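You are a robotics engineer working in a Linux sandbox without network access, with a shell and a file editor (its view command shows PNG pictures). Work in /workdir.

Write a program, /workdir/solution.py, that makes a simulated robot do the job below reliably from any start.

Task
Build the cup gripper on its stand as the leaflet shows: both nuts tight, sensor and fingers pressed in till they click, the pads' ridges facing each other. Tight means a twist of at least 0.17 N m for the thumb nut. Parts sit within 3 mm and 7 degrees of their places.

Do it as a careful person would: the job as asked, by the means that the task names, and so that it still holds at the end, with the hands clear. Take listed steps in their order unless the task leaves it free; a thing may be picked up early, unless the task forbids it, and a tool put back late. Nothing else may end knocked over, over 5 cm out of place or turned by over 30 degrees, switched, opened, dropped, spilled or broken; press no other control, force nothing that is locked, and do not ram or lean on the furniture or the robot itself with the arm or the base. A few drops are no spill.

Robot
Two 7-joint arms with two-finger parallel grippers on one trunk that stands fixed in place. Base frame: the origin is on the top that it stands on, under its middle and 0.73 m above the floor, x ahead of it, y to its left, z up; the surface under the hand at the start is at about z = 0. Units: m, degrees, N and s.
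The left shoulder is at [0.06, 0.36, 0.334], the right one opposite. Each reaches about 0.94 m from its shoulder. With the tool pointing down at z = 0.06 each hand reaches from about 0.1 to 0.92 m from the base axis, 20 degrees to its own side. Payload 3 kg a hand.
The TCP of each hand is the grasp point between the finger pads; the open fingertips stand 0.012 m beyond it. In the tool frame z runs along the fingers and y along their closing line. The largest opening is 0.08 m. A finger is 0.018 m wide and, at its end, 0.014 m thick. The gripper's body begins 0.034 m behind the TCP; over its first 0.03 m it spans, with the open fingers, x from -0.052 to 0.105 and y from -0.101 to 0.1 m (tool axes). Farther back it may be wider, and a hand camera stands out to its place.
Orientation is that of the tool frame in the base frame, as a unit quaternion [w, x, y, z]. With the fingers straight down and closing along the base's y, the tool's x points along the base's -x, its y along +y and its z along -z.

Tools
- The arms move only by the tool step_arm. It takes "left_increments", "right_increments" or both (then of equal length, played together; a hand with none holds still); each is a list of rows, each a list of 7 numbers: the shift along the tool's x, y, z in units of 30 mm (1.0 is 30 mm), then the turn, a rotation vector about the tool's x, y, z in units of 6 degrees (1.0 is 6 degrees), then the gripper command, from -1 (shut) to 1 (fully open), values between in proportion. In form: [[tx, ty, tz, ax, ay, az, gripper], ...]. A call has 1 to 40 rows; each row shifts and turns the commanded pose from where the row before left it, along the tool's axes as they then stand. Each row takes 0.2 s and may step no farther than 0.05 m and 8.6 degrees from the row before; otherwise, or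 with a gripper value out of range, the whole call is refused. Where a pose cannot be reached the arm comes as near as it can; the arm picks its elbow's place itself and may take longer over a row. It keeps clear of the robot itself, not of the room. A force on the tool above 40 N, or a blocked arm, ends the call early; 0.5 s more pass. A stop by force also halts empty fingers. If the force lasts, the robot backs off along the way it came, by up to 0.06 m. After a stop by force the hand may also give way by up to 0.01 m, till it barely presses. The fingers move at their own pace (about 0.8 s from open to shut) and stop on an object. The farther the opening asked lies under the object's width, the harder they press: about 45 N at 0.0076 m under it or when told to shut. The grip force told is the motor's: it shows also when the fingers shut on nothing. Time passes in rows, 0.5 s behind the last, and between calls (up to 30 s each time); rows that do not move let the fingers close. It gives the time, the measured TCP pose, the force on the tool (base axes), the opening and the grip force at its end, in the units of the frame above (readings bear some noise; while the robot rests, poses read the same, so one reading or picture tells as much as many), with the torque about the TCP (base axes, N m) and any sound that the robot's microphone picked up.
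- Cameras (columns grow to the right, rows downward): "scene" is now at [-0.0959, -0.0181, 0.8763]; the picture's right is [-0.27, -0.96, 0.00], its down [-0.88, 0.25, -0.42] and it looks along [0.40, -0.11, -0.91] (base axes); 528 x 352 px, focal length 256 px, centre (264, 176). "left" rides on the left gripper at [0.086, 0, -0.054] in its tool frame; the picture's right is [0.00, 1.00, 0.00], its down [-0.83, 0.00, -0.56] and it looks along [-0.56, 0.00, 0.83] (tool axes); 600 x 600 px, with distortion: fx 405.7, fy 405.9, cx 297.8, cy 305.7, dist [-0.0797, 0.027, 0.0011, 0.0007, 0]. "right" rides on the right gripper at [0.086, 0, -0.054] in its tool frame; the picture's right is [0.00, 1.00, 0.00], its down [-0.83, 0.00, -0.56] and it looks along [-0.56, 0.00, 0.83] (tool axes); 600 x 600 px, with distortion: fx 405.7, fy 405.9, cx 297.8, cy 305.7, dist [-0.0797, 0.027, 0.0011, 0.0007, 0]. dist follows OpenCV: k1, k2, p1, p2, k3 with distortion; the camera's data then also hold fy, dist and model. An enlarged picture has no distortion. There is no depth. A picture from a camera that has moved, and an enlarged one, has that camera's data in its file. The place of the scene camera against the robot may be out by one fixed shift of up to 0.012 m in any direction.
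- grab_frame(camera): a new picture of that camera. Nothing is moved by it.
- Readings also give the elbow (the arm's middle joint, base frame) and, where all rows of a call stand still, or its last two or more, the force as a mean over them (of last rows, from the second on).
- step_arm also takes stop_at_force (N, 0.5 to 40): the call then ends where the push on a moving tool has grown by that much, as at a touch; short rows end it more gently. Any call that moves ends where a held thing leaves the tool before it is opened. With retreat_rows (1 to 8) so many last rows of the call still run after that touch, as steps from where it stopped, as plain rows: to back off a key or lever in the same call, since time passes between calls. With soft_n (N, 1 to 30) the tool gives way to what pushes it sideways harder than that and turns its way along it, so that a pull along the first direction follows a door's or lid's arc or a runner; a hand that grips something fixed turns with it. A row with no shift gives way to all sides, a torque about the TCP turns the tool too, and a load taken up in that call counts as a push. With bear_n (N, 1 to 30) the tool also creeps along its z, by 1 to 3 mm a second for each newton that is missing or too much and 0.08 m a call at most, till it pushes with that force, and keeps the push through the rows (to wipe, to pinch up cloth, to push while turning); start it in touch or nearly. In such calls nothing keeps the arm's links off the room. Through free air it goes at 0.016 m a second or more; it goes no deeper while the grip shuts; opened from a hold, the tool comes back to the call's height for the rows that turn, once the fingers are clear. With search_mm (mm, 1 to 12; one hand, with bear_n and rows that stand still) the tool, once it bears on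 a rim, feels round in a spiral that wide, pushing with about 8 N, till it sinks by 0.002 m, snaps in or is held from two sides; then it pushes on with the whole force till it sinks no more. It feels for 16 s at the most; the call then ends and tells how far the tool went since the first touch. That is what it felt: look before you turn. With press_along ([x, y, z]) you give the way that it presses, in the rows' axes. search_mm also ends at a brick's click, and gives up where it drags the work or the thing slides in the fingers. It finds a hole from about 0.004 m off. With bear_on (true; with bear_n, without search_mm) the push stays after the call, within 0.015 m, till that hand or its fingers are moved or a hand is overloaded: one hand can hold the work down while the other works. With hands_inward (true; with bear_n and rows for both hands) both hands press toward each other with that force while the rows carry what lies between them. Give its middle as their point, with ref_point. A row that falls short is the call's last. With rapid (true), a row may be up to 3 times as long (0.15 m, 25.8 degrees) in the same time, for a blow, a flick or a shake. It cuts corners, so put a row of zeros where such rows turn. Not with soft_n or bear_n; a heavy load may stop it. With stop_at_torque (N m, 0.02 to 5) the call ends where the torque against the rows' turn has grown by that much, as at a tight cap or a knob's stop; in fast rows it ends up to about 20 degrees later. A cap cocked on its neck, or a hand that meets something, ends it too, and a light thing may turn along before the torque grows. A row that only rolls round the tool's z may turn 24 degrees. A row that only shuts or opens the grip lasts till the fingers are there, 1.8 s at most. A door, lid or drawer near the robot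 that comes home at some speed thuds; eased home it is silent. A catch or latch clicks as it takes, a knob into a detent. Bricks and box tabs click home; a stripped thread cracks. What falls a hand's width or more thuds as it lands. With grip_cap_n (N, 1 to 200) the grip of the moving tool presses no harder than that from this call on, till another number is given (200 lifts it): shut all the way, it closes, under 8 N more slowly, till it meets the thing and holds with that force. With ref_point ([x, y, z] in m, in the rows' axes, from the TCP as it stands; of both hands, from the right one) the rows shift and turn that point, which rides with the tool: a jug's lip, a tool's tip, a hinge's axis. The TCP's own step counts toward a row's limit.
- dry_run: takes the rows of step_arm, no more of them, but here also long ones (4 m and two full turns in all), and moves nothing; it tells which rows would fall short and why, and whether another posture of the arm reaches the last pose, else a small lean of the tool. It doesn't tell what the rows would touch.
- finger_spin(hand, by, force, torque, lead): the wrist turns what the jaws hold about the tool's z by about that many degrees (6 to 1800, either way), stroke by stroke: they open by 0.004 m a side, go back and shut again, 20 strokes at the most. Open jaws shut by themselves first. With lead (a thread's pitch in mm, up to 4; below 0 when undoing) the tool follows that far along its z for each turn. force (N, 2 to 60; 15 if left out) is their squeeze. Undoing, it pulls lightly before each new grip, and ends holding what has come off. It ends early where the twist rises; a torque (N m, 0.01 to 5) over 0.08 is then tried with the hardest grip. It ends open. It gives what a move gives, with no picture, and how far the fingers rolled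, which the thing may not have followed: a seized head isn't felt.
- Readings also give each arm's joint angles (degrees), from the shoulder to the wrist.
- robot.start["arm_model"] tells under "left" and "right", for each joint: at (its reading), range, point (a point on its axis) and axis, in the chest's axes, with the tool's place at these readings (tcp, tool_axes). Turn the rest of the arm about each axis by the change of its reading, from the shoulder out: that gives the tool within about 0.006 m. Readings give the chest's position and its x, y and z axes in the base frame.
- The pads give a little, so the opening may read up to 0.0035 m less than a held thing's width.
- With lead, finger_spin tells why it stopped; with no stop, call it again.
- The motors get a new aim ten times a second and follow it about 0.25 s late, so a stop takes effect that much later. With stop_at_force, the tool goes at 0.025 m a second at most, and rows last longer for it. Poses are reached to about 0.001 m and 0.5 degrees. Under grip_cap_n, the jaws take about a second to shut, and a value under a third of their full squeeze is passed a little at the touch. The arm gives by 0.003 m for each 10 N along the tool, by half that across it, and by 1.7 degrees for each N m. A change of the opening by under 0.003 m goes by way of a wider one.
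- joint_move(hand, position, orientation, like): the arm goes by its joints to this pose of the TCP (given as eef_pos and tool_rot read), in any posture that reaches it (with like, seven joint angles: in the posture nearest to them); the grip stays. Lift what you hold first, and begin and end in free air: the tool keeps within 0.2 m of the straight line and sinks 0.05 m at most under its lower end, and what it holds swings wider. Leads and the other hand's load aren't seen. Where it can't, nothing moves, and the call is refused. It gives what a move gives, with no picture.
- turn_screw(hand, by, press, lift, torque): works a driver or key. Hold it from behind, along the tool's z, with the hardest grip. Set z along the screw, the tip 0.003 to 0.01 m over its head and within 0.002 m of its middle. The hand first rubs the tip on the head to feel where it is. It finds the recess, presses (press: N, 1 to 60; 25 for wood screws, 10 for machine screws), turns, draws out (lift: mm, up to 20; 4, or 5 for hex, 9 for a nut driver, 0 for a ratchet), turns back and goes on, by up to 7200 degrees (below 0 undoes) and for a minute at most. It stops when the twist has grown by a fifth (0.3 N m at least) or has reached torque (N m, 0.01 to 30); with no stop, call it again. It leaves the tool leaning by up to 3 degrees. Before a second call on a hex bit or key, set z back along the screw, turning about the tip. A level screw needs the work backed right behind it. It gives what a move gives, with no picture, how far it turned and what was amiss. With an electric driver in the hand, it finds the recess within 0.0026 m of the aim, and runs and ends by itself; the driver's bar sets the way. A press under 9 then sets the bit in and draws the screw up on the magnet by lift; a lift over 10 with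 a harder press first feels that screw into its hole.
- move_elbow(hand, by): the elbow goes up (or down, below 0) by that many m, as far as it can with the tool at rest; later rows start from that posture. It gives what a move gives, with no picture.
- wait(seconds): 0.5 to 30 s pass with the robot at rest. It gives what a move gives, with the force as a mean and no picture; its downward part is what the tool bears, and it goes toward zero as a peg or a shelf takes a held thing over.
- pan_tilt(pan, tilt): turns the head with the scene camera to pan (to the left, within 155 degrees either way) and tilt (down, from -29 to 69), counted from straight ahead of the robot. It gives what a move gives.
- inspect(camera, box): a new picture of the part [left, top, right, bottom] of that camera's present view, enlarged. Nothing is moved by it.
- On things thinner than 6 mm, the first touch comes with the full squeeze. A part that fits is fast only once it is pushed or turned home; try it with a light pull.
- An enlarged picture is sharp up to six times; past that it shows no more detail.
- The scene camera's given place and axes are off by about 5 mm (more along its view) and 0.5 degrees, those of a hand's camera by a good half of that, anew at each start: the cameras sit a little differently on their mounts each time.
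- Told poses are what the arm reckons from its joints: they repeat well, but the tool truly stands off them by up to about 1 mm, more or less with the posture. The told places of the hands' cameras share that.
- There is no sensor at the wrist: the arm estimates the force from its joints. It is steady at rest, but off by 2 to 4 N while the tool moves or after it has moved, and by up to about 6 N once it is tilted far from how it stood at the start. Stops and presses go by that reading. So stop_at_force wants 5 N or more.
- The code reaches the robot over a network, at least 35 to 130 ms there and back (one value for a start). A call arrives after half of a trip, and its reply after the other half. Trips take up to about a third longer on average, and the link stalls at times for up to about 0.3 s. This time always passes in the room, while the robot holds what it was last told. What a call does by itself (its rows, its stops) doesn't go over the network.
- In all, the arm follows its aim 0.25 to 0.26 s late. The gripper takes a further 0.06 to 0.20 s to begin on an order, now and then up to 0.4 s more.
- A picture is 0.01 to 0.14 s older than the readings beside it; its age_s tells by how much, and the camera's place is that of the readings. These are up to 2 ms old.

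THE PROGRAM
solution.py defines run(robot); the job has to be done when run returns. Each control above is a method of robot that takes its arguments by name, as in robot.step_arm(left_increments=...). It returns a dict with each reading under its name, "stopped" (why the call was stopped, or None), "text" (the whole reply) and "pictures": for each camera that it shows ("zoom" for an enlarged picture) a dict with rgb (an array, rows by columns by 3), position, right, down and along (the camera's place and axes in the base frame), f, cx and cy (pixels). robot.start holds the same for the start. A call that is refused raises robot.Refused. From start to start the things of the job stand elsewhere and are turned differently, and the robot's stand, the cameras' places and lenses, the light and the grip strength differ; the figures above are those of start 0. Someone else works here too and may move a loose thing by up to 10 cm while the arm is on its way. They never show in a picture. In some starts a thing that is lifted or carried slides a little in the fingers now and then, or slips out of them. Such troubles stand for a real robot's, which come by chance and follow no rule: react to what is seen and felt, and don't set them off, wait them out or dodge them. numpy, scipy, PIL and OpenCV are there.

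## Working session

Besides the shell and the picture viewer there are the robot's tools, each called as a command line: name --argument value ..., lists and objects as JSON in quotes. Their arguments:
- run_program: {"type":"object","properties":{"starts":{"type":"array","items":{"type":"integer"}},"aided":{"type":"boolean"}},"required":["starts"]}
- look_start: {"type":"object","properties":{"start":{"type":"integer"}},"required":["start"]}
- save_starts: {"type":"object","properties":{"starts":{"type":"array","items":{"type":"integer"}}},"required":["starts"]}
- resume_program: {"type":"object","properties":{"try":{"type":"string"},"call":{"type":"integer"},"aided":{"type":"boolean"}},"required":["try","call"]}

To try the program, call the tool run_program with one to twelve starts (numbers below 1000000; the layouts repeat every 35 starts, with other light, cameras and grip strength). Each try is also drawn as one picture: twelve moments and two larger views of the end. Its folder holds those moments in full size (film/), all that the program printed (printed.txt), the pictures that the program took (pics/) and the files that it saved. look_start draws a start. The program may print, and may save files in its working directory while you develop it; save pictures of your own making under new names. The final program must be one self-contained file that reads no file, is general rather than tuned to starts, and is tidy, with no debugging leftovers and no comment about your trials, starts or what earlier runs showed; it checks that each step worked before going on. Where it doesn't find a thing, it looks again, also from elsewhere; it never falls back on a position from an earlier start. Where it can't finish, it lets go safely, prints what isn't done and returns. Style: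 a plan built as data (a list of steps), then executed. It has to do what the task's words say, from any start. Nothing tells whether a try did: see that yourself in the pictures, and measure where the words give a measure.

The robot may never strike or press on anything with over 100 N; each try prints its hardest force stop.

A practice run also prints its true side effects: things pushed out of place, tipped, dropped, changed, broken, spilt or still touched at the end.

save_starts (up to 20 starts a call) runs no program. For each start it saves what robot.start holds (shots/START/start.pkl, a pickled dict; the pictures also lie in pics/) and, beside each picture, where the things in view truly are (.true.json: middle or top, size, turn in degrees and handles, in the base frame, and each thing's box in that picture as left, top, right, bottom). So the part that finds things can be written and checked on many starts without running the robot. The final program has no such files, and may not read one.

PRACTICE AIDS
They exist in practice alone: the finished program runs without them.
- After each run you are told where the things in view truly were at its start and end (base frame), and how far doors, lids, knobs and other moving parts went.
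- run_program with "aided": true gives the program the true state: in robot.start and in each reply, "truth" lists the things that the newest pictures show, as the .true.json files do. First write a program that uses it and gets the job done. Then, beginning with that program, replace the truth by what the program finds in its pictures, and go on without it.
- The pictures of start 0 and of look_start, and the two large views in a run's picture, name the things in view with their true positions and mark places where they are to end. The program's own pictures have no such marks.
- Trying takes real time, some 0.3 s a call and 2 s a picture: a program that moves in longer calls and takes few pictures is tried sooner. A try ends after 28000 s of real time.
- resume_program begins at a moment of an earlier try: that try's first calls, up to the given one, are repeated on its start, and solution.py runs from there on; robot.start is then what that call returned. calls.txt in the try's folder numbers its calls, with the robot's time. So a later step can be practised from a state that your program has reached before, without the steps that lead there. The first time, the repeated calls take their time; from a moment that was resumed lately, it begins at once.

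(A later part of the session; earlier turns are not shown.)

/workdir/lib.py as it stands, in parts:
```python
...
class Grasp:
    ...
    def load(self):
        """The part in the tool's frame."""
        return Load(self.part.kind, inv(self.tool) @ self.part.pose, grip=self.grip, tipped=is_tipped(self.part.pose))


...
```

```bash
cd /workdir && grep -v '  #' runs/026_start5/log.txt | cut -c1-200 | sed -n '191,225p'; echo ......; grep -v '  #' runs/026_start26/log.txt | cut -c1-200 | head -75; grep -i disc runs/026_start26/truth.txt | head -20; grep -l finger_spin runs/*/calls.txt
```

```text
1397   fitting [-20.   0. 109.  15.] 0.0 5
1400   load [-0.06  0.   -0.   -0.01  0.04 -0.  ] 0.93
1404    stop right stopped in row 3 (right hand): the force on the tool changed by as much as was asked; the commanded pose now l [-0.42  0.22 -4.91 -0.03  0.16  0.14]
1404 SETBACK the nut met something above its seat
1406 == checkpoint nut call 832
1406   fitting [-20.   0. 109.  15.] 0.0 5
1409   load [-0.01  0.01 -0.   -0.01 -0.08 -0.  ] 0.93
1413    stop right stopped in row 3 (right hand): the force on the tool changed by as much as was asked; the commanded pose now l [ 0.08 -1.1  -4.78  0.17  0.01  0.06]
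1413 SETBACK the nut met something above its seat
1415 == checkpoint nut call 840
1415   fitting [-20.   0. 109.  15.] 0.0 5
1418   load [-0.02 -0.    0.01  0.01 -0.12  0.  ] 0.94
1422    stop right stopped in row 3 (right hand): the force on the tool changed by as much as was asked; the commanded pose now l [-0.37  0.69 -4.46 -0.02 -0.06 -0.  ]
1422 SETBACK the nut met something above its seat
1424 == checkpoint nut call 848
1424   fitting [-20.   0. 109.  15.] 0.0 5
1427   load [ 0.02  0.01 -0.13  0.   -0.21  0.  ] 0.93
1430    stop right stopped in row 3 (right hand): the force on the tool changed by as much as was asked; the commanded pose now l [ 0.55 -0.75 -4.62 -0.11 -0.18  0.06]
1430 SETBACK the nut met something above its seat
1433 == checkpoint nut call 856
1433   fitting [-20.   0. 109.  15.] 0.0 5
1435   load [ 0.05  0.02 -0.13 -0.01 -0.22 -0.  ] 0.95
1439    stop right stopped in row 3 (right hand): the force on the tool changed by as much as was asked; the commanded pose now l [-0.81  0.32 -4.78  0.11  0.16 -0.11]
1439 SETBACK the nut met something above its seat
1441 == checkpoint nut call 864
1441   fitting [-20.   0. 109.  15.] 0.0 5
1444   load [ 0.07  0.   -0.14 -0.01 -0.35 -0.  ] 0.96
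1448    stop right stopped in row 3 (right hand): the force on the tool changed by as much as was asked; the commanded pose now l [ 0.83 -0.59 -4.92 -0.06 -0.03 -0.09]
1448 SETBACK the nut met something above its seat
1450 == checkpoint nut call 872
1450   fitting [-20.   0. 109.  15.] 0.0 5
1453   load [ 0.09  0.   -0.1  -0.   -0.12 -0.  ] 0.93
1458   load [ 0.16 -0.03 -0.13 -0.01 -0.03 -0.  ] 0.91
1458   aim stand [360.21 149.61  -0.22  90.11] base [-0.01 -0.06  0.12]
1459    miss [0.14 1.07 7.49]
......
   9    EXTRA grab_frame {'taken': ''}
  45 cal left 5 [-1.33 -0.    6.77  0.25  0.13  0.19  1.04 -2.54  0.67  0.   -0.06 -0.02] 65.5
 147 cal right 5 [ 1.82 -0.56 -0.77 -0.22 -0.07 -0.   -1.12  1.39  0.28 -0.03  0.01 -0.08] 16.1
 234 leaflet [628.62  15.8 ] [ 0.85  0.38 -0.9   0.   -0.63  0.  ]
 234 found pad(200,-350,152|0.81) notebook(609,467,101|0.61) slide(394,-115,164|0.64) rail(355,165,74|0.70) finger(367,-314,101|0.64) holder(357,-252,100|0.43) motor(201,235,56|0.81) sensor(488,-246,0
 234 == checkpoint disc call 103
 234 grasp left disc(395,391,43|0.49) [395 391 15 yaw 88 tilt 0] 0 72.0 16
 273   took 0.88 12 [-0.05 -0.1   0.38  0.  ] shut [ 0.13  0.07 -0.05] w 57.1 held [-0.24 -0.13 -0.27  0.12 -0.23  0.06] bias [ 0.08  0.11 -0.09  0.23  0.02 -0.04] 0.99
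 276   fitting [ 0.  0. 28.  0.] 39.0 78
 290   load [-0.05  0.03  2.88  0.14  0.22 -0.45] 0.96
 293    stop left stopped in row 3 (left hand): the held thing left the tool; the commanded pose is now the measured one [-0.77  0.5  -0.3  -0.2  -0.11  0.18]
 293 SETBACK the disc met something above its seat
 295 == checkpoint disc call 128
 329 grasp left disc(181,37,75|0.58) [181 37 15 yaw -14 tilt 0] 0 72.0 16
 359   took 0.45 12 [-0.11 -0.02  0.19 -0.16] shut [ 1.49 -1.38  2.92] w 57.8 held [ 1.47 -1.77  0.65 -0.02  0.23  2.86] bias [ 0.05  0.09  0.14 -0.34  0.   -0.08] 0.41
 363   fitting [  0.   0.  28. 180.] 40.0 80
 372   load [-0.03  0.07 -0.16  0.05 -0.33  0.02] 0.46
 377   load [ 0.06  0.06 -0.13  0.03 -0.21  0.04] 0.44
 377   aim stand [309.14   0.45   0.31  89.6 ] base [0.   0.02 0.02]
 378    miss [-0.15 -0.08 -0.07]
 380   entered [ 0.75 -0.98 84.93] [0.6 0.6 8.6]
 381    stop left stopped in row 3 (left hand): the force on the tool changed by as much as was asked; the commanded pose now li [  1.65   1.51 -42.51  -0.87  -0.2    0.37]
 381   lowered [ 1.15 -1.38 82.83] [ 1.6 -3.7 -1.2]
 381 SETBACK not lowered
 383   fitting [ 0.  0. 28.  0.] 40.0 81
 392   load [ 5.78 -0.06 -8.73  0.36  0.33 -0.07] 0.63
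 397   load [-0.03  0.02  0.05  0.26  0.03 -0.07] 0.55
 397   aim stand [309.46   0.68   0.28  89.55] base [ 0.01 -0.   -0.01]
 399    stop left stopped in row 1 (left hand): the force on the tool changed by as much as was asked; the commanded pose now li [-0.38 -0.57 -2.58 -0.65 -0.14 -0.43]
 399 SETBACK not lowered
 400   fitting [  0.   0.  28. 180.] 49.0 99
 408   load [-0.22  0.01 -0.04  0.1  -0.26 -0.01] 0.58
 412   load [ 0.07  0.02  0.08  0.09  0.31 -0.07] 0.55
 412   aim stand [309.26   0.33   0.19  89.57] base [-0.  0. -0.]
 414    miss [ 0.78 -0.27  2.31]
 416    stop left stopped in row 4 (left hand): the force on the tool changed by as much as was asked; the commanded pose now li [ 1.04  0.77 -9.1  -0.52  0.49  0.45]
 416   lowered [ 0.98 -0.67 91.11] [0.8 0.4 0.2]
 423    EXTRA step_arm {'the left tool went since the first touch': [0.0018, -0.0003, -0.0443]}
 423    bore 10 [  1.4  -0.2 -44.3] [ 1.9 -0.8 -0.5] 
 423   searched [ 2.38 -0.87 46.81] [ 1.9 -0.8 -0.5]
 424 == checkpoint lowered call 206
 429   seat [-0.14 -0.26 -0.12 -0.23  0.   -1.1 ] 0.95 stand [-0.17 -0.49  0.29  0.01 -0.05  0.01]
 429 == checkpoint ring call 211
 429 grasp left ring(451,265,163|0.61) [451 265 14 yaw -151 tilt 0] 0 72.0 5
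 454   took 0.92 12 [-0.02  0.11 -0.13  0.02] shut [-0.9   0.54 -0.02] w 56.9 held [ 0.03  0.12 -0.78 -0.26 -0.02 -0.08] bias [-0.2  -0.2   0.22 -0.2   0.03  0.09] 0.98
 457   fitting [ 0.  0. 40.  0.] 27.0 54
 462   load [-0.11  0.02  0.01  0.03  0.07 -0.05] 0.94
 467   load [-0.14  0.05  0.06  0.13  0.    0.06] 0.95
 467   aim stand [309.2    0.46   0.32  89.45] base [-0.03  0.06 -0.08]
 469    miss [0.78 0.43 0.34]
 471   entered [ 0.78  0.43 70.94] [ 1.7 -0.3  0.7]
 474   lowered [ 0.18  0.33 26.94] [ 1.  -0.3 -0.6]
 475 == checkpoint lowered call 240
 481   seat [ 0.69 -0.13  0.3   0.04  0.    0.32] 0.94 stand [-0.31 -0.04  0.14  0.03  0.01  0.06]
 481 == checkpoint motor call 245
 481 grasp right motor(197,234,56|0.66) [198 234 33 yaw 176 tilt -12] 0 72.0 17
 524   took 0.99 12 [-0.02 -0.1   0.14 -0.04] shut [-0.06  0.07  0.05] w 57.6 held [-0.03 -0.2   0.11 -0.26  0.06 -0.21] bias [ 0.08 -0.17  0.1  -0.2  -0.11 -0.1 ] 0.97
 527   fitting [ 0.  0. 50.  0.] 0.0 13
 531   load [-0.12 -0.11  0.09 -0.14 -0.11 -0.01] 0.95
 536   load [-0.14 -0.06  0.12 -0.06 -0.08 -0.07] 0.94
 536   aim stand [309.89  -0.01   0.04  89.83] base [-0.01  0.06  0.  ]
 537    miss [0.42 0.66 0.  ]
 540   entered [ 0.12  0.16 60.1 ] [ 0.4 -1.1 -2.2]
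 544   lowered [-0.48  0.36  0.6 ] [-1.4 -0.5 -2.1]
 545 == checkpoint lowered call 278
 550   seat [-0.    0.46 -0.35 -0.08  0.11  0.18] 0.94 stand [-0.11 -0.07  0.04  0.02  0.   -0.06]
 550 == checkpoint rail call 283
 550 grasp right rail(352,164,74|0.59) [352 164 15 yaw 74 tilt 0] 0 66.0 3
 577   took 0.76 12 [-0.02 -0.14  0.31  0.02] shut [ 0.03  0.08 -0.01] w 51.9 held [-0.2  -0.11  0.48  0.12  0.34  0.21] bias [ 0.08 -0.    0.08  0.04 -0.2  -0.04] 0.56
 580   fitting [ 0.  0. 80.  0.] 0.0 0
 583   load [-0.01  0.03 -0.06 -0.25 -0.18  0.03] 0.61
 588   load [ 0.01 -0.    0.06 -0.28  0.04 -0.05] 0.61
 588   aim stand [310.13   0.51  -0.1   89.85] base [-0.14  0.08  0.02]
 590    miss [ 0.08 -0.57  0.07]
 591   entered [ 0.58 -0.07 29.57] [-0.1  0.6 -0.7]
   1 adapter disc [396. 393.   6.] -136.0 0
 274 adapter disc [396. 393.  11.] -136.0 0
 276 adapter disc [396. 392.  82.] -136.0 0
 285 adapter disc [414.  92. 132.] -16.0 1
 289 adapter disc [365.   0. 148.] -88.0 0
 293 adapter disc [191.  36.  17.] -101.0 159
 295 adapter disc [185.  38.  11.] -102.0 170
 361 adapter disc [186.  40.  17.] -102.0 170
 363 adapter disc [185.  40.  87.] -102.0 170
 371 adapter disc [368.   1. 155.] 86.0 170
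 374 adapter disc [313.   2. 140.] 86.0 170
 375 adapter disc [312.   2. 130.] 86.0 170
 380 adapter disc [314.   1. 123.] 86.0 171
 381 adapter disc [314.   0. 122.] 86.0 171
 383 adapter disc [312.   3. 141.] 86.0 170
 391 adapter disc [360.  -1. 156.] -90.0 175
 395 adapter disc [313.   0. 132.] -90.0 176
 396 adapter disc [313.  -1. 122.] -90.0 176
 406 adapter disc [362.   2. 147.] 90.0 175
 410 adapter disc [307.   2. 132.] 90.0 175
runs/018_start0/calls.txt
runs/027_start5/calls.txt
```

```bash
cd /workdir && grep '  # o' runs/026_start26/log.txt | sed -n '36,56p' | tr '\n' ' '; awk '$1>=285 && $1<=365' runs/026_start26/truth.txt | head -20; grep -n finger_spin -B2 -A2 runs/018_start0/calls.txt | head -30; grep -v '  #' runs/018_start0/log.txt | cut -c1-220 | grep -v '^left_\|^right_\|^chest\|^head' | head -40
```

```text
 259    # o036_first_disc  270    # o037_second_disc  273    # o038_held_disc  290    # o039_load_disc  290    # o040_aside_  307    # o041_round_  307    # o042_round_  307    # o043_round_  307    # o044_round_  316    # o045_round_  316    # o046_round_  323    # o047_round_  323    # o048_round_  329    # o049_round_  329    # o050_round_  329    # o051_round_  329    # o052_round_  344    # o053_round_  344    # o054_first_disc  356    # o055_second_disc  359    # o056_held_disc  285 adapter disc [414.  92. 132.] -16.0 1
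 289 adapter disc [365.   0. 148.] -88.0 0
 293 adapter disc [191.  36.  17.] -101.0 159
 295 adapter disc [185.  38.  11.] -102.0 170
 361 adapter disc [186.  40.  17.] -102.0 170
 363 adapter disc [185.  40.  87.] -102.0 170
514-514 647.2 s wait
515-515 648.3 s wait
516:516 667.6 s finger_spin
517-517 668.6 s wait
518-518 668.7 s inspect
519:519 697.2 s finger_spin
520-520 698.3 s wait
521-521 698.3 s inspect
522:522 726.8 s finger_spin
523-523 727.8 s wait
524-524 727.9 s inspect
525:525 756.6 s finger_spin
526-526 757.7 s wait
527-527 757.7 s inspect
528:528 787.7 s finger_spin
529-529 788.7 s wait
530-530 788.8 s inspect
531:531 820.0 s finger_spin
532-532 821.0 s wait
533-533 821.1 s inspect
534:534 853.1 s finger_spin
535-535 854.2 s wait
536-536 854.2 s inspect
537:537 885.1 s finger_spin
538-538 886.1 s wait
539-539 886.2 s inspect
 648 start [359 -169 131 yaw -89 tilt 1] z 131.9 j7 -16.0 w 21.8 [-1.7  4.5  8.7] [0.01, 0.15, 0.02] None
 648 time: 648.3
 648 ['stopped', 'text', 'time', 'left_eef_pos', 'left_tool_rot', 'left_contact_force', 'left_mean force', 'left_ft_torque', 'left_width', 'left_gripper_force', 'left_joint angles', 'left_elbow', 'right_eef_pos', 'right_
 667 spin [359 -170 131 yaw 89 tilt 0] z 131.1 j7 -180.6 w 35.4 [ 0.   0.7 -0.7] [-0.07, 0.03, 0.04] None
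 667  | 0.043
fingers rolled: 360.0
strokes: 3
 668 nut [ 0.52 -0.26  3.26  0.01  0.04  0.  ] 0.8157801397142418
 697 spin [359 -169 130 yaw 89 tilt 0] z 130.7 j7 -180.9 w 35.4 [-0.5  0.9  0.1] [-0.17, -0.1, -0.03] None
 697  | 
 698 nut [ 0.49 -0.28  2.18  0.02  0.02 -0.  ] 0.8290208905303973
 726 spin [359 -170 130 yaw 89 tilt 0] z 130.6 j7 -181.0 w 35.2 [-0.9  1.4  2.1] [-0.2, 0.07, 0.0] None
 726  | 
 727 nut [ 0.46 -0.3   1.04  0.01  0.02 -0.  ] 0.8132948188019632
 756 spin [359 -169 130 yaw 89 tilt 0] z 130.2 j7 -181.2 w 35.2 [-1.2  1.   0. ] [-0.07, 0.01, -0.08] None
 756  | 
 757 nut [ 0.44 -0.32 -0.06  0.01  0.02 -0.  ] 0.8256904899596857
 787 spin [359 -170 130 yaw 89 tilt 0] z 130.5 j7 -181.3 w 35.6 [0.6 0.6 1.4] [0.01, 0.29, 0.13] None
 787  | 
 788 nut [ 0.52 -0.21 -0.3  -0.03  0.04  0.  ] 0.9055120762508551
 820 spin [359 -170 131 yaw 89 tilt 0] z 131.4 j7 -180.8 w 34.4 [0.4 0.8 0.5] [-0.08, -0.01, -0.06] None
 820  | 
 821 nut [ 0.75  0.1  -0.13  0.03  0.01  0.  ] 0.9335551522206261
 853 spin [359 -169 132 yaw 90 tilt 0] z 132.3 j7 -180.5 w 34.4 [-0.8  0.8 -0.6] [-0.13, 0.02, -0.08] None
 853  | 
 854 nut [ 0.72  0.06 -0.11  0.03  0.01  0.  ] 0.9076492254801825
 885 spin [359 -169 132 yaw 89 tilt 0] z 132.8 j7 -180.5 w 34.4 [-0.4  1.3  1.7] [-0.04, 0.02, 0.04] None
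 885  | 
 886 nut [ 0.71  0.1  -0.06  0.03  0.02  0.  ] 0.876956648857699
 886 end 539
```

```bash
cd /workdir && grep -v '  #' runs/026_start26/log.txt | cut -c1-220 | sed -n '76,215p' | grep -v 'load \[\|aim stand\|miss\|entered\|checkpoint lowered'
```

```text
 594   lowered [-0.42  0.13 -0.23] [ 0.2 -0.5  0.4]
 601   seat [ 0.16  0.54 -0.52  0.03 -0.19  0.16] 0.49 stand [-0.19  0.1  -0.    0.02 -0.01  0.01]
 601 == checkpoint pinion call 316
 601 grasp right pinion(250,417,6|0.49) [251 416 18 yaw 141 tilt -12] 0 30.0 17
 601    dry right hand would fall short: row 35, 39 (row 35: the arm would meet the other arm; short by 0.01 m and 2.0 degrees; no clear posture reaches the last pose from here; it does with the tool turned by [11.0, -9.
 601    dry right hand would fall short: row 37, 40 (row 37: the arm would meet the other arm; short by 0.023 m and 0.0 degrees; no clear posture reaches the last pose from here; it does with the tool turned by [11.0, -9
 601    dry right hand would fall short: row 38 (row 38: the arm would meet the other arm; short by 0.02 m and 0.0 degrees; no clear posture reaches the last pose from here; it does with the tool turned by [11.0, -9.0, -
 601    dry right hand would fall short: row 39 (row 39: the arm would meet the other arm; short by 0.029 m and 0.0 degrees; no clear posture reaches the last pose from here; it does with the tool turned by [11.0, -9.0, 
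 601    dry right hand would fall short: row 39 (row 39: the arm would meet the other arm; short by 0.033 m and 0.0 degrees; no clear posture reaches the last pose from here; it does with the tool turned by [11.0, -9.0, 
 601    dry right hand would fall short: row 39, 40 (row 39: the arm would meet the other arm; short by 0.024 m and 0.0 degrees; no clear posture reaches the last pose from here; it does with the tool turned by [11.0, -9
 601    dry right hand would fall short: row 38, 39, 40 (row 38: the arm would meet the other arm; short by 0.039 m and 0.0 degrees; no clear posture reaches the last pose from here; it does with the tool turned by [11.0
 601 grasp right pinion(250,417,6|0.49) [251 416 18 yaw -38 tilt 12] 0 30.0 24
 601    dry right hand would fall short: row 35, 38, 39, 40 (row 35: the arm would meet the other arm; short by 0.006 m and 2.0 degrees; no clear posture reaches the last pose from here)
 601    dry right hand would fall short: row 37, 38, 39, 40 (row 37: the arm would meet the other arm; short by 0.022 m and 0.0 degrees; no clear posture reaches the last pose from here)
 601    dry right hand would fall short: row 38, 39, 40 (row 38: the arm would meet the other arm; short by 0.021 m and 0.0 degrees; no clear posture reaches the last pose from here)
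 601    dry right hand would fall short: row 39, 40 (row 39: the arm would meet the other arm; short by 0.039 m and 0.0 degrees; no clear posture reaches the last pose from here)
 601    dry right hand would fall short: row 39, 40 (row 39: the arm would meet the other arm; short by 0.021 m and 0.0 degrees; no clear posture reaches the last pose from here)
 601    dry right hand would fall short: row 39, 40 (row 39: the arm would meet the other arm; short by 0.005 m and 0.0 degrees; no clear posture reaches the last pose from here)
 601    dry right hand would fall short: row 39, 40 (row 39: the arm would meet the other arm; short by 0.016 m and 0.0 degrees; no clear posture reaches the last pose from here)
 601 grasp right pinion(250,417,6|0.49) [251 417 18 yaw 156 tilt -12] 0 30.0 27
 601    dry right hand would fall short: row 36, 40 (row 36: the arm would meet the other arm; short by 0.009 m and 2.0 degrees; no clear posture reaches the last pose from here; it does with the tool turned by [13.0, -6
 601    dry right hand would fall short: row 37, 39, 40 (row 37: the arm would meet the other arm; short by 0.021 m and 0.0 degrees; no clear posture reaches the last pose from here; it does with the tool turned by [13.0
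 601    dry right hand would fall short: row 38, 40 (row 38: the arm would meet the other arm; short by 0.019 m and 0.0 degrees; no clear posture reaches the last pose from here; it does with the tool turned by [13.0, -6
 601    dry right hand would fall short: row 39 (row 39: the arm would meet the other arm; short by 0.035 m and 0.0 degrees; no clear posture reaches the last pose from here; it does with the tool turned by [13.0, -6.0, 
 601    dry right hand would fall short: row 39, 40 (row 39: the arm would meet the other arm; short by 0.018 m and 0.0 degrees; no clear posture reaches the last pose from here; it does with the tool turned by [13.0, -6
 601    dry right hand would fall short: row 39, 40 (row 39: the arm would meet the other arm; short by 0.022 m and 0.0 degrees; no clear posture reaches the last pose from here; it does with the tool turned by [13.0, -6
 601    dry right hand would fall short: row 38, 39, 40 (row 38: the arm would meet the other arm; short by 0.01 m and 0.0 degrees; no clear posture reaches the last pose from here; it does with the tool turned by [13.0,
 601 grasp right pinion(250,417,6|0.49) [251 416 19 yaw -38 tilt 24] 0 30.0 30
 601    dry right hand would fall short: row 40 (row 40: the arm would meet the other arm; short by 0.007 m and 2.0 degrees; another posture of the arm reaches the last pose)
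 634   took 1.32 12 [-0.01  0.03 -0.34  0.03] shut [-0.56  0.13  5.03] w 14.7 held [-0.32  0.41 -0.72 -0.   -0.05  4.91] bias [-0.16  0.23  0.43  0.61  0.44  0.06] 0.82
 639   put pinion(290,240,17|1.00)
 654 == checkpoint pinion call 366
 654 grasp right pinion(290,240,17|1.00) [290 240 16 yaw -27 tilt 0] 0 30.0 3
 672   took 1.34 12 [ 0.2  -0.08 -0.4  -0.03] shut [0.05 0.18 0.13] w 14.7 held [-0.34  0.36 -0.78  0.04 -0.16  0.11] bias [ 0.02 -0.01  0.06 -0.46 -0.46  0.03] 0.83
 675   fitting [ 0.  0. 88. 45.] 6.0 12
 689   lowered [0.76 0.66 9.18] [-1.6 -5.6  9.1]
 696    EXTRA step_arm {'the right tool went since the first touch': [0.0009, -0.0015, -0.0039]}
 696    bore 10 [ 1.36 -1.04 -1.02] [-1.4  0.5  2.2] 
 696   searched [ 1.36 -1.04  5.28] [-1.4  0.5  2.2]
 704   seat [-0.56 -0.05  0.06 -0.06  0.03  0.  ] 0.72 stand [ 0.17 -0.03  0.06  0.04  0.03  0.07]
 704 == checkpoint slide call 400
 704 grasp right slide(391,-114,163|0.50) [392 -114 27 yaw -16 tilt 24] 0 43.0 77
 724   took 0.75 12 [ 0.05  0.29 -0.01 -0.05] shut [-1.   -0.86  0.02] w 37.9 held [-0.35 -0.32 -0.55  0.03  0.15 -0.02] bias [ 0.12  0.02  0.3  -0.01  0.32 -0.03] 0.68
 727   fitting [ 50.   0.  88. 180.] 0.0 24
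 745   lowered [ 0.6   0.08 -0.08] [-0.6 -1.3  0.3]
 752   seat [-0.22 -0.02  0.36 -0.05  0.05 -0.02] 0.63 stand [ 0.05 -0.09  0.12  0.04  0.02 -0.03]
 752 == checkpoint slide call 433
 752 grasp right slide(195,-68,97|0.62) [195 -68 22 yaw 7 tilt 0] 0 38.0 19
 771 SETBACK the slide is not between the fingers
 774 == checkpoint slide call 444
 774 grasp left slide(197,-67,97|0.58) [197 -67 23 yaw 7 tilt 0] 0 38.0 3
 817 grasp left slide(96,-84,91|0.59) [97 -84 25 yaw 1 tilt 24] 0 38.0 38
 838   took 0.65 12 [-0.01  0.24  0.51 -0.12] shut [-0.91  0.05 -0.18] w 23.2 held [-0.01  0.46 -0.1  -0.02 -0.22 -0.32] bias [ 0.05  0.02  0.1  -1.21  0.03  0.06] 0.73
 842   put slide(214,179,62|1.00)
 857 == checkpoint slide call 502
 857 grasp right slide(214,179,62|1.00) [214 179 24 yaw 62 tilt 0] 0 52.0 9
 888   took 0.76 12 [0.   0.07 0.02 0.05] shut [-0.26 -0.48  0.05] w 38.1 held [-0.52 -0.05 -0.51 -0.2   0.12 -0.04] bias [ 0.08  0.   -0.12 -0.04 -0.13 -0.  ] 0.58
 891   fitting [-50.   0.  88.   0.] 0.0 3
 904   lowered [0.43 0.54 1.17] [ 1.2 -0.1  2.1]
 911   seat [ 0.01 -0.04  0.99 -0.02 -0.2  -0.15] 0.49 stand [ 0.04 -0.03  0.17  0.09 -0.05 -0.01]
 911 == checkpoint stop call 538
 911 grasp left stop(529,311,117|0.65) [529 311 24 yaw -62 tilt 0] 0 34.0 3
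 936   took 0.97 12 [0.38 0.01 0.5  0.17] shut [-0.38 -0.12 -0.26] w 19.5 held [ 0.54 -0.07 -0.07 -0.04 -0.16 -0.22] bias [ 0.24 -0.01  0.12  0.03 -0.17 -0.01] 0.82
 939   fitting [-72.   0.  88.   0.] 0.0 0
 954   lowered [-0.08 -0.06  0.9 ] [2.  1.2 2.6]
 961   seat [-0.59  0.2   0.76  0.01  0.    0.04] 0.68 stand [ 0.19 -0.31 -0.01  0.04 -0.    0.08]
 961 == checkpoint stop call 573
 961 grasp left stop(104,237,171|0.61) [107 237 22 yaw -8 tilt 50] 0 34.0 76
 974    stop left time: 974.4
left_eef_pos: [0.1265, 0.2338, 0.0382]
left_tool_rot: [-0.423, 0.064, 0.904, 0.027]
left_contact_f [ -0.8    0.04 -18.88   0.22   0.13   0.21]
 974 SETBACK the fingers met something on the way to the stop
 976 == checkpoint stop call 581
 976 grasp right stop(104,236,-7|0.81) [107 236 28 yaw -7 tilt 56] 0 34.0 69
1001    stop right time: 1001.4
left_eef_pos: [0.2709, 0.7225, 0.3812]
left_tool_rot: [0.002, -0.498, 0.867, 0.001]
left_contact_ [  0.16   0.25 -13.85  -0.28   0.07  -0.01]
1001 SETBACK the fingers met something on the way to the stop
1003 == checkpoint stop call 592
1003 grasp left stop(105,236,172|0.84) [105 234 20 yaw -82 tilt 45] 15 31.246399628681203 83
1036   took 0.91 12 [-0.14  0.23  0.3  -0.02] shut [-0.13  1.03 17.47] w 11.2 held [-1.62  5.88 -4.31 -0.16  0.32 17.74] bias [-0.03  0.15  0.15  0.67  0.11 -0.05] 0.92
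1041   put stop(200,180,129|1.00)
1055    stop left stopped in row 7 (left hand): the force on the tool changed by as much as was asked; the commanded pose now li [ 1.23 -0.39 -1.15 -0.34 -0.18  0.1 ]
1059 == checkpoint stop call 623
1059 grasp right stop(200,180,129|1.00) [200 180 24 yaw 129 tilt 0] 0 34.0 3
1089   took 0.85 12 [ 0.06  0.08 -0.15  0.06] shut [0.56 0.64 2.59] w 19.5 held [ 0.52  0.09  0.02 -0.01 -0.26  2.16] bias [ 0.3  -0.01 -0.11  0.13 -0.48 -0.09] 0.82
1093   put stop(200,180,129|1.00)
1107 == checkpoint stop call 654
1107 grasp right stop(200,180,129|1.00) [200 180 24 yaw 129 tilt 0] 0 34.0 3
1120   took 0.83 12 [ 0.17 -0.11 -0.3  -0.03] shut [ 0.09 -0.13  0.09] w 19.5 held [ 0.8  -0.   -0.57 -0.   -0.26 -0.26] bias [-0.17  0.    0.13  0.   -0.03  0.  ] 0.78
1123   fitting [72.  0. 88. -0.] 0.0 0
1139   lowered [0.47 0.92 2.02] [0.3 0.6 3.9]
1139 SETBACK not lowered
1142   put stop(320,210,89|1.00)
1156 == checkpoint stop call 695
1156 grasp right stop(320,210,89|1.00) [320 210 24 yaw 89 tilt 0] 0 34.0 3
1170   took 0.88 12 [ 0.17 -0.05 -0.39 -0.06] shut [-0.27 -0.02  0.12] w 19.5 held [-0.33  0.07 -1.01  0.24 -0.08 -0.42] bias [-0.28  0.02  0.15  0.07  0.17  0.01] 0.82
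1173   fitting [72.  0. 88. -0.] 0.0 0
```

```bash
cd /workdir && python3 - <<'E'
import glob,re,numpy as np
for f in sorted(glob.glob('runs/*/log.txt')):
    n=0
    for l in open(f):
        m=re.match(r'\s*(\d+)\s+load \[(.*)\] ([\d.]+)',l)
        if m:
            v=np.array(m[2].split(),float); n+=1
            if np.abs(v[:3]).max()>0.8 or np.abs(v[3:]).max()>1.5: print(f,l.rstrip())
    if n: print(f,n)
E
grep -v '  #' runs/026_start26/log.txt | cut -c1-200 | awk '$1>=1123 && $1<=1330' | head -60; grep -i 'stop' runs/026_start26/truth.txt | awk '$1>=1120 && $1<=1200'
```

```text
runs/016_start0/log.txt 8
runs/017_start0/log.txt 16
runs/022_start0/log.txt 106
runs/023_start0/log.txt 2
runs/024_start0/log.txt 8
runs/025_start0/log.txt 4
runs/026_start26/log.txt  290   load [-0.05  0.03  2.88  0.14  0.22 -0.45] 0.96
runs/026_start26/log.txt  392   load [ 5.78 -0.06 -8.73  0.36  0.33 -0.07] 0.63
runs/026_start26/log.txt  847   load [-2.62 -0.1   4.47  0.19  0.94 -0.14] 0.7
runs/026_start26/log.txt 1134   load [-2.98  0.01  3.45 -0.09 -1.09  0.02] 0.73
runs/026_start26/log.txt 1218   load [ 0.77  0.07  0.87  0.08 -0.02  0.03] 0.95
runs/026_start26/log.txt 45
runs/026_start5/log.txt 1483   load [-3.12  0.   -1.49 -0.01  5.47  0.  ] 0.94
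runs/026_start5/log.txt 43
1123   fitting [72.  0. 88. -0.] 0.0 0
1127   load [ 0.24  0.04  0.14  0.05  0.18 -0.02] 0.68
1134   load [-2.98  0.01  3.45 -0.09 -1.09  0.02] 0.73
1134   aim stand [310.02  -0.03   0.14  89.7 ] base [ 0.22 -0.01 -0.2 ]
1136    miss [-0.43  0.02 -0.08]
1137   entered [-0.63 -0.18  6.42] [ 0.1 -0.3  0.4]
1139   lowered [0.47 0.92 2.02] [0.3 0.6 3.9]
1139 SETBACK not lowered
1142   load [-0.   -0.01  0.02 -0.05 -0.28 -0.05] 0.79
1142   put stop(320,210,89|1.00)
1146   load [ 0.04 -0.01  0.02 -0.09 -0.15 -0.02] 0.8
1156 == checkpoint stop call 695
1156 grasp right stop(320,210,89|1.00) [320 210 24 yaw 89 tilt 0] 0 34.0 3
1170   took 0.88 12 [ 0.17 -0.05 -0.39 -0.06] shut [-0.27 -0.02  0.12] w 19.5 held [-0.33  0.07 -1.01  0.24 -0.08 -0.42] bias [-0.28  0.02  0.15  0.07  0.17  0.01] 0.82
1173   fitting [72.  0. 88. -0.] 0.0 0
1176   load [ 0.08  0.   -0.09 -0.14  0.35  0.01] 0.77
1181   load [ 0.09 -0.01 -0.02 -0.06 -0.06 -0.02] 0.86
1181   aim stand [310.12   0.07  -0.14  89.82] base [-0.6  -0.25 -0.14]
1183    miss [ 0.48 -0.06  0.13]
1184   entered [-0.22 -0.26  5.93] [ 0.5 -0.7  0.6]
1186   lowered [ 0.78 -0.16  0.53] [-0.7 -0.5  0.8]
1187 == checkpoint lowered call 723
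1193   seat [ 0.18  0.04  0.45 -0.    0.01  0.35] 0.85 stand [-0.24 -0.33 -0.07  0.02 -0.02 -0.06]
1193 == checkpoint cover call 728
1193 grasp right cover(41,97,155|0.61) [43 97 17 yaw 5 tilt 36] 30 80.0 83
1213   took 0.97 12 [-0.19  0.05  0.26  0.08] shut [ 7.39  5.37 30.62] w 51.6 held [ 8.    4.66  0.19 -0.19 -0.38 30.33] bias [ 0.43 -0.    0.19 -0.    0.21  0.02] 0.52
1218   load [ 0.77  0.07  0.87  0.08 -0.02  0.03] 0.95
1218   put cover(230,210,-174|1.00)
1222   load [ 0.1   0.    0.09  0.05 -0.28  0.04] 0.97
1232 == checkpoint cover call 756
1232 grasp right cover(230,210,-174|1.00) [230 210 14 yaw 5 tilt 0] 0 66.0 3
1246   took 0.95 12 [-0.04 -0.01 -0.23 -0.03] shut [0.38 0.78 0.1 ] w 51.7 held [ 0.75 -0.08  0.11 -0.35 -0.1  -0.3 ] bias [-0.28  0.01 -0.15  0.01  0.29  0.01] 0.96
1250   fitting [  0.   0.  99. 180.] 0.0 0
1255   load [-0.26 -0.05  0.18 -0.13  0.    0.1 ] 0.94
1259   load [-0.07 -0.01  0.06 -0.04 -0.1  -0.05] 0.94
1259   aim stand [310.29   0.28  -0.15  89.86] base [-0.08  0.17  0.14]
1261    miss [0.54 0.55 0.72]
1264   entered [ 0.34  0.45 11.72] [-1.4  0.8 -0.8]
1266   lowered [ 0.24 -0.25  0.42] [ 0.9 -1.6 -0.2]
1267 == checkpoint lowered call 785
1272   seat [ 0.49  0.08 -0.23  0.07  0.14  0.64] 0.88 stand [-0.06  0.19  0.01  0.08  0.01 -0.05]
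1272 == checkpoint nut call 790
1272 grasp left nut(199,-199,0|0.53) [199 -199 17 yaw -165 tilt 0] 0 36.0 3
1314   took 0.81 12 [ 0.27 -0.07  0.89 -0.  ] shut [-0.67 -0.55  0.  ] w 22.1 held [-1.36 -0.14  0.23  0.2   0.26 -0.17] bias [ 0.06  0.06  0.02 -0.02  0.38 -0.  ] 0.84
1317   fitting [ 20.   0. 109. -15.] 0.0 1
1323   load [ 0.03 -0.   -0.07  0.01 -0.49 -0.  ] 0.9
1328   load [ 0.06  0.02 -0.04 -0.   -0.22 -0.  ] 0.86
1328   aim stand [309.67   0.46   0.24  89.52] base [ 0.12 -0.09 -0.05]
1330    miss [-0.3   0.03 -0.22]
1126 end stop [256.  74. 139.] -90.0 0
1127 end stop [256.  75. 139.] -90.0 0
1129 end stop [311.  74. 124.] -90.0 0
1130 end stop [311.  73. 114.] -90.0 0
1137 end stop [310.  70. 107.] -90.0 1
1139 end stop [310.  71. 103.] -90.0 1
1139 end stop [310. -71. 109.] 90.0 6
1141 end stop [310.  70. 126.] -90.0 1
1144 end stop [319. 209.  87.] -90.0 1
1149 end stop [319. 208.  30.] -90.0 2
1150 end stop [320. 207.  18.] -90.0 2
1152 end stop [320. 206.  12.] -90.0 2
1172 end stop [320. 206.  17.] -90.0 0
1173 end stop [320. 206.  86.] -90.0 0
1175 end stop [367.  73. 140.] -90.0 0
1180 end stop [311.  74. 115.] -90.0 0
1186 end stop [311.  73.  99.] -90.0 0
```

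```bash
cd /workdir && python3 mont.py /tmp/m.png 3 500 0.9 runs/026_start26/o039_load_disc.jpg runs/026_start26/o054_first_disc.jpg runs/026_start26/o055_second_disc.jpg && cat mont.py off.py t_plan.py
```

```text
import sys,cv2,numpy as np,glob
# mont.py out cols size gamma files...
out,cols,size,gam=sys.argv[1],int(sys.argv[2]),int(sys.argv[3]),float(sys.argv[4])
ims=[]
for f in sys.argv[5:]:
    im=cv2.imread(f); k=size/max(im.shape[:2]); im=cv2.resize(im,None,fx=k,fy=k,interpolation=cv2.INTER_AREA if k<1 else cv2.INTER_CUBIC)
    im=(255*(im/255.)**gam).astype(np.uint8)
    cv2.putText(im,f.split('/')[-1][:-4],(3,14),0,0.5,(0,255,255),1); ims.append(im)
H=max(i.shape[0] for i in ims); W=max(i.shape[1] for i in ims)
ims=[cv2.copyMakeBorder(i,0,H-i.shape[0],0,W-i.shape[1],0) for i in ims]
while len(ims)%cols: ims.append(np.zeros_like(ims[0]))
cv2.imwrite(out,np.vstack([np.hstack(ims[i:i+cols]) for i in range(0,len(ims),cols)]))
# offline access to a checkpoint: b=state(run,call)
import os,types,pickle
os.chdir('/tmp'); src=open('/workdir/lib.py').read()+open('/workdir/devhook.py').read(); exec(src); os.chdir('/workdir')
def state(run_,call):
    DEV['resume']=(run_,call); return restore(types.SimpleNamespace(start=None,Refused=ValueError))
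def shot(path):
    p,pose,things,sc=pickle.load(open(path,'rb')); p['rgb']=cv2.imdecode(p['jpg'],1)
    return View(p,pose),[Thing(k,P) for k,P in things],[(SHAPES[k] if k in SHAPES else TRUNK['left'] if k=='trunk' else jaws(round(-k)),P) for k,P in sc]
# offline walk through the plan on the true layouts: python3 t_plan.py 0 1 2 ...
import sys; from off import *
LAY=pickle.load(open('v/layouts.pkl','rb')); ST=pickle.load(open('v/stands.pkl','rb'))
LAY[0].append(('pad',73,-479,0,-19,0))
for k,v in (pickle.load(open('v/more.pkl','rb')) if os.path.exists('v/more.pkl') else {}).items(): LAY[k]+=v
LEAF=frame(axes=np.roll(np.eye(3),1,axis=0))
def thing(t):
    if t[5]>45:
        P=level(t[1],t[2],0,t[4])@LYING['sensor'][0]@level(z=-15.5); f=np.array([o[1:3] for o in cur if o[0]=='finger']).mean(0)
        P=min([level(t[1],t[2],0,np.degrees(np.arctan2(t[2]-f[1],t[1]-f[0])))@LYING['sensor'][0]@level(z=-15.5)],key=id); return Thing(t[0],P,.8)
    return Thing(t[0],level(t[1],t[2],t[3],t[4])@(LEAF if t[0]=='leaflet' else np.eye(4)),.8)
class Sim(Builder):
    def go(s,arm,goal,opening=None):
        if s.active not in (None,arm): s.go(s.active,s.active.parking) if False else s.jumpto(s.active,s.active.parking)
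        path=next(routes(arm,goal,s.table.obstacles(arm),max(arm.width,opening or 0)),None)
        if path is None: raise Setback('no way '+describe(goal))
        s.active=arm; s.jumpto(arm,goal)
    def jumpto(s,arm,p): arm.aim=arm.pose=p; arm.joints=arm.chain.solve(p)
    def pick(s,choose):
        s.intent=None; g=choose()
        if g is None: raise Setback('no grasp')
        try: s.go(g.arm,backed(g.tool,STAND_OFF),g.opening)
        except Setback: s.failures.append((g.arm,g.tool)); raise
        tilt=np.degrees(np.arccos(-g.tool[2,2])); s.last='%s(%d,%d)%s t%d s%d'%(g.part.kind,*g.part.pose[:2,3],g.arm.name[0],round(tilt),g.skew)
        if tilt>30: out.append(s.last)
        g.arm.load=g.load; g.arm.opening=0; g.arm.width=g.grip.width; s.table.loose.remove(g.part); s.jumpto(g.arm,way_out(g.tool,g.part.kind)[-1]); return g.arm
    def put_down(s,arm):
        p=s.free_place(arm,True); h=p is not None; p=p or s.free_place(arm,False)
        if p is None: raise Setback('no place')
        out.append('PUT %s%s'%(s.last,'' if h else ' unhandy')); s.go(arm,way_out(p.pose@inv(arm.load.pose),None)[-1]); arm.load=None; s.table.loose.append(p)
    def fit_load(s,arm,step):
        f=best_fitting(arm,arm.load,step,s.table,s.table.obstacles(arm))
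        if f is None: return None
        above=lifted(s.table.stand@f.seat,step.entry+30)@inv(arm.load.pose); s.go(arm,above); arm.load=None
        if step.entry==0: out.append('perched')
        return f.seat
    def verify(s,arm,step,seat): s.table.built.append(Built(step.kind,seat,seat=seat)); s.table.expected[step.kind]-=1
    def recover(s): pass
    def attempt(s,name,action):
        try: action()
        except Setback as e:
            out.append('!%s: %s'%(name,e))
            if 'no grasp' in str(e) or 'no place' in str(e): raise
    def candidates(s,kind): return s.table.of_kind(kind)
def checkpoint(*a): pass
rb=types.SimpleNamespace(start=pickle.load(open('shots/0/start.pkl','rb')))
for n in map(int,sys.argv[1:]):
    cur=LAY[n]; out=[]; t0=time.time(); b=Sim(rb,[s for s in PLAN if isinstance(s,Step)]); T=b.table; T.stand=upright(ST[n])
    TH=[thing(t) for t in cur]; T.leaflet=next((t for t in TH if t.kind=='leaflet'),Thing('leaflet',level(680,T.stand[1,3],0,-90)@LEAF)); T.loose=[t for t in TH if t.kind!='leaflet']
    if not T.of_kind('holder'): f=T.of_kind('finger'); T.loose.append(Thing('holder',level(*(f[0].pose[:2,3]+f[1].pose[:2,3])/2,0,yaw_of(f[0].pose))))
    for a in b.arms: b.jumpto(a,a.parking)
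    for step in PLAN[1:]:
        if isinstance(step,Step):
            while len(T.of_kind(step.kind))<len(T.open_seats(step)): b.verify(None,step,T.open_seats(step)[0])
        try: b.make_room() if 'room' in step.name else isinstance(step,Step) and b.add_parts(step)
        except Setback as e:
            out.append('FAIL '+step.name+' '+listing(T.of_kind(step.kind) if isinstance(step,Step) else []))
            for a in b.arms: a.load=None
            if isinstance(step,Step):
                T.loose=[t for t in T.loose if t.kind!=step.kind]
                for seat in T.open_seats(step): b.verify(None,step,seat)
    print(n,'%ds'%(time.time()-t0),' | '.join(out),flush=True)
```

View /tmp/m.png

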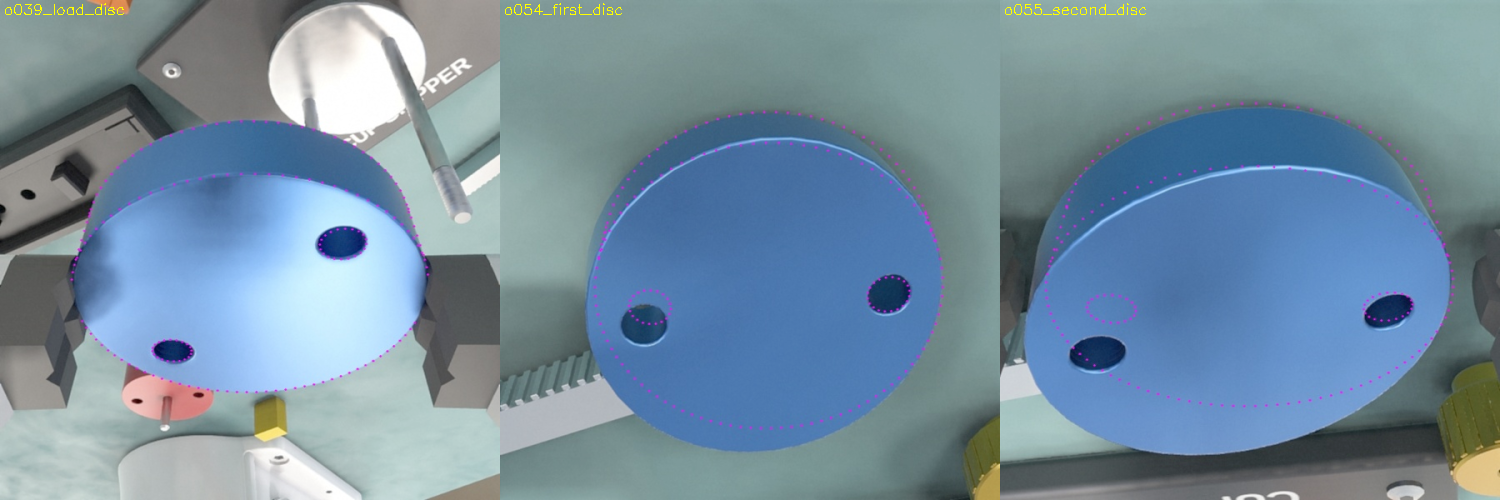

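```bash
cd /workdir
cp -r src src_v5; grep -v '  #' runs/026_start5/log.txt | cut -c1-200 | awk '$1>=1459' | head -30;  grep -v '  #' runs/026_start26/log.txt | cut -c1-150 | awk '$1>=1330' | head -9; ls runs/026_start5/state*; python3 - <<'E'
import pickle,numpy as np
np.set_printoptions(precision=4,suppress=True,linewidth=200)
s=pickle.load(open('shots/0/start.pkl','rb'))
for k,v in s['arm_model']['left'].items(): print(k); print(np.array(v))
E
```

```text
1459    miss [0.14 1.07 7.49]
1462    EXTRA step_arm {'stops so far': '1, the hardest at 40 N'}
1462    stop right stopped in row 5 (right hand): the force on the tool passed its limit at 40 N (the readings are from after the [ -1.68   0.17 -10.82   0.02  -0.28   0.07]
1462   lowered [-0.16  1.87 11.79] [-0.7 -0.7  0.4]
1479    EXTRA step_arm {'the right tool went since the first touch': [0.0004, -0.0034, 0.0001], 'stops so far': '1, the hardest at 40 N'}
1479    bore 10 [ 0.8 -3.6 -0.2] [ 1.3 -0.1  6.1] 
1479   searched [ 0.64 -1.73 11.59] [ 1.3 -0.1  6.1]
1479 SETBACK not lowered
1480    EXTRA step_arm {'stops so far': '1, the hardest at 40 N'}
1480   fitting [-20.   0. 109.  15.] 0.0 6
1482    EXTRA step_arm {'stops so far': '1, the hardest at 40 N'}
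1483    EXTRA wait {'stops so far': '1, the hardest at 40 N'}
1483   load [-3.12  0.   -1.49 -0.01  5.47  0.  ] 0.94
1486    EXTRA step_arm {'stops so far': '1, the hardest at 40 N'}
1487    EXTRA step_arm {'stops so far': '1, the hardest at 40 N'}
1488    EXTRA wait {'stops so far': '1, the hardest at 40 N'}
1488   load [ 0.18  0.02 -0.1  -0.05  0.27 -0.  ] 0.89
1488   aim stand [360.16 149.71  -0.14  90.1 ] base [ 0.06 -0.09  0.12]
1490    EXTRA step_arm {'stops so far': '1, the hardest at 40 N'}
1490    miss [-0.28 -0.39  5.22]
1492    EXTRA step_arm {'stops so far': '1, the hardest at 40 N'}
1492    stop right stopped in row 5 (right hand): the force on the tool changed by as much as was asked; the commanded pose now l [ -1.02   0.18 -12.17   0.21   0.44  -1.18]
1492   lowered [-0.18  0.01 13.22] [-1.6 -1.7  2.9]
1509    EXTRA step_arm {'the right tool went since the first touch': [0.0043, -0.0029, 0.0001], 'stops so far': '1, the hardest at 40 N'}
1509    bore 10 [ 4.  -3.   0.2] [-0.3  1.6  5.5] 
1509   searched [ 3.82 -2.99 13.42] [-0.3  1.6  5.5]
1509 SETBACK not lowered
1510    EXTRA step_arm {'stops so far': '1, the hardest at 40 N'}
1511    EXTRA wait {'stops so far': '1, the hardest at 40 N'}
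1511   load [-0.05 -0.01 -0.3   0.01  0.3   0.  ] 0.82
left_eef_pos: [0.1265, 0.2338, 0.0382]
left_tool_rot: [-0.423, 0.064, 0.904, 0.027]
left_contact_f [ -0.8    0.04 -18.88   0.22   0.13   0.21]
left_eef_pos: [0.2709, 0.7225, 0.3812]
left_tool_rot: [0.002, -0.498, 0.867, 0.001]
left_contact_ [  0.16   0.25 -13.85  -0.28   0.07  -0.01]
1330    miss [-0.3   0.03 -0.22]
1332    stop left stopped in row 5 (left hand): the force on the tool changed by as much as was asked; the commanded pose now li [-0.01 -0.68 -3.68  0
1332   lowered [-0.7  -0.07  4.68] [0.6 0.1 0.4]
runs/026_start5/state103.pkl
runs/026_start5/state132.pkl
runs/026_start5/state164.pkl
runs/026_start5/state169.pkl
runs/026_start5/state206.pkl
runs/026_start5/state235.pkl
runs/026_start5/state240.pkl
runs/026_start5/state271.pkl
runs/026_start5/state276.pkl
runs/026_start5/state308.pkl
runs/026_start5/state313.pkl
runs/026_start5/state340.pkl
runs/026_start5/state345.pkl
runs/026_start5/state374.pkl
runs/026_start5/state379.pkl
runs/026_start5/state412.pkl
runs/026_start5/state417.pkl
runs/026_start5/state446.pkl
runs/026_start5/state451.pkl
runs/026_start5/state479.pkl
runs/026_start5/state515.pkl
runs/026_start5/state520.pkl
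runs/026_start5/state550.pkl
runs/026_start5/state555.pkl
runs/026_start5/state582.pkl
runs/026_start5/state796.pkl
runs/026_start5/state799.pkl
runs/026_start5/state824.pkl
runs/026_start5/state832.pkl
runs/026_start5/state840.pkl
runs/026_start5/state848.pkl
runs/026_start5/state856.pkl
runs/026_start5/state864.pkl
runs/026_start5/state872.pkl
runs/026_start5/state902.pkl
runs/026_start5/state905.pkl
at
[ 31.05   9.06   4.58 104.84  -0.79  66.17  35.89]
range
[[-164.  164.]
 [ -99.   99.]
 [-164.  164.]
 [   6.  174.]
 [-164.  164.]
 [ -33.  179.]
 [-209.  119.]]
point
[[0.06   0.36   0.    ]
 [0.06   0.36   0.    ]
 [0.1026 0.3343 0.3121]
 [0.1688 0.2868 0.2991]
 [0.481  0.0623 0.2192]
 [0.481  0.0623 0.2192]
 [0.5522 0.0107 0.1121]]
axis
[[ 0.      0.     -1.    ]
 [ 0.5158  0.8567  0.    ]
 [-0.1349  0.0812 -0.9875]
 [ 0.5817  0.8133 -0.0126]
 [-0.7408  0.5361  0.4046]
 [ 0.5862  0.8101  0.    ]
 [ 0.0006 -0.0004  1.    ]]
slides
[False False False False False False False]
tcp
[0.5522 0.0108 0.0121]
tool_axes
[[-1.      0.      0.0006]
 [ 0.      1.      0.0004]
 [-0.0006  0.0004 -1.    ]]
```

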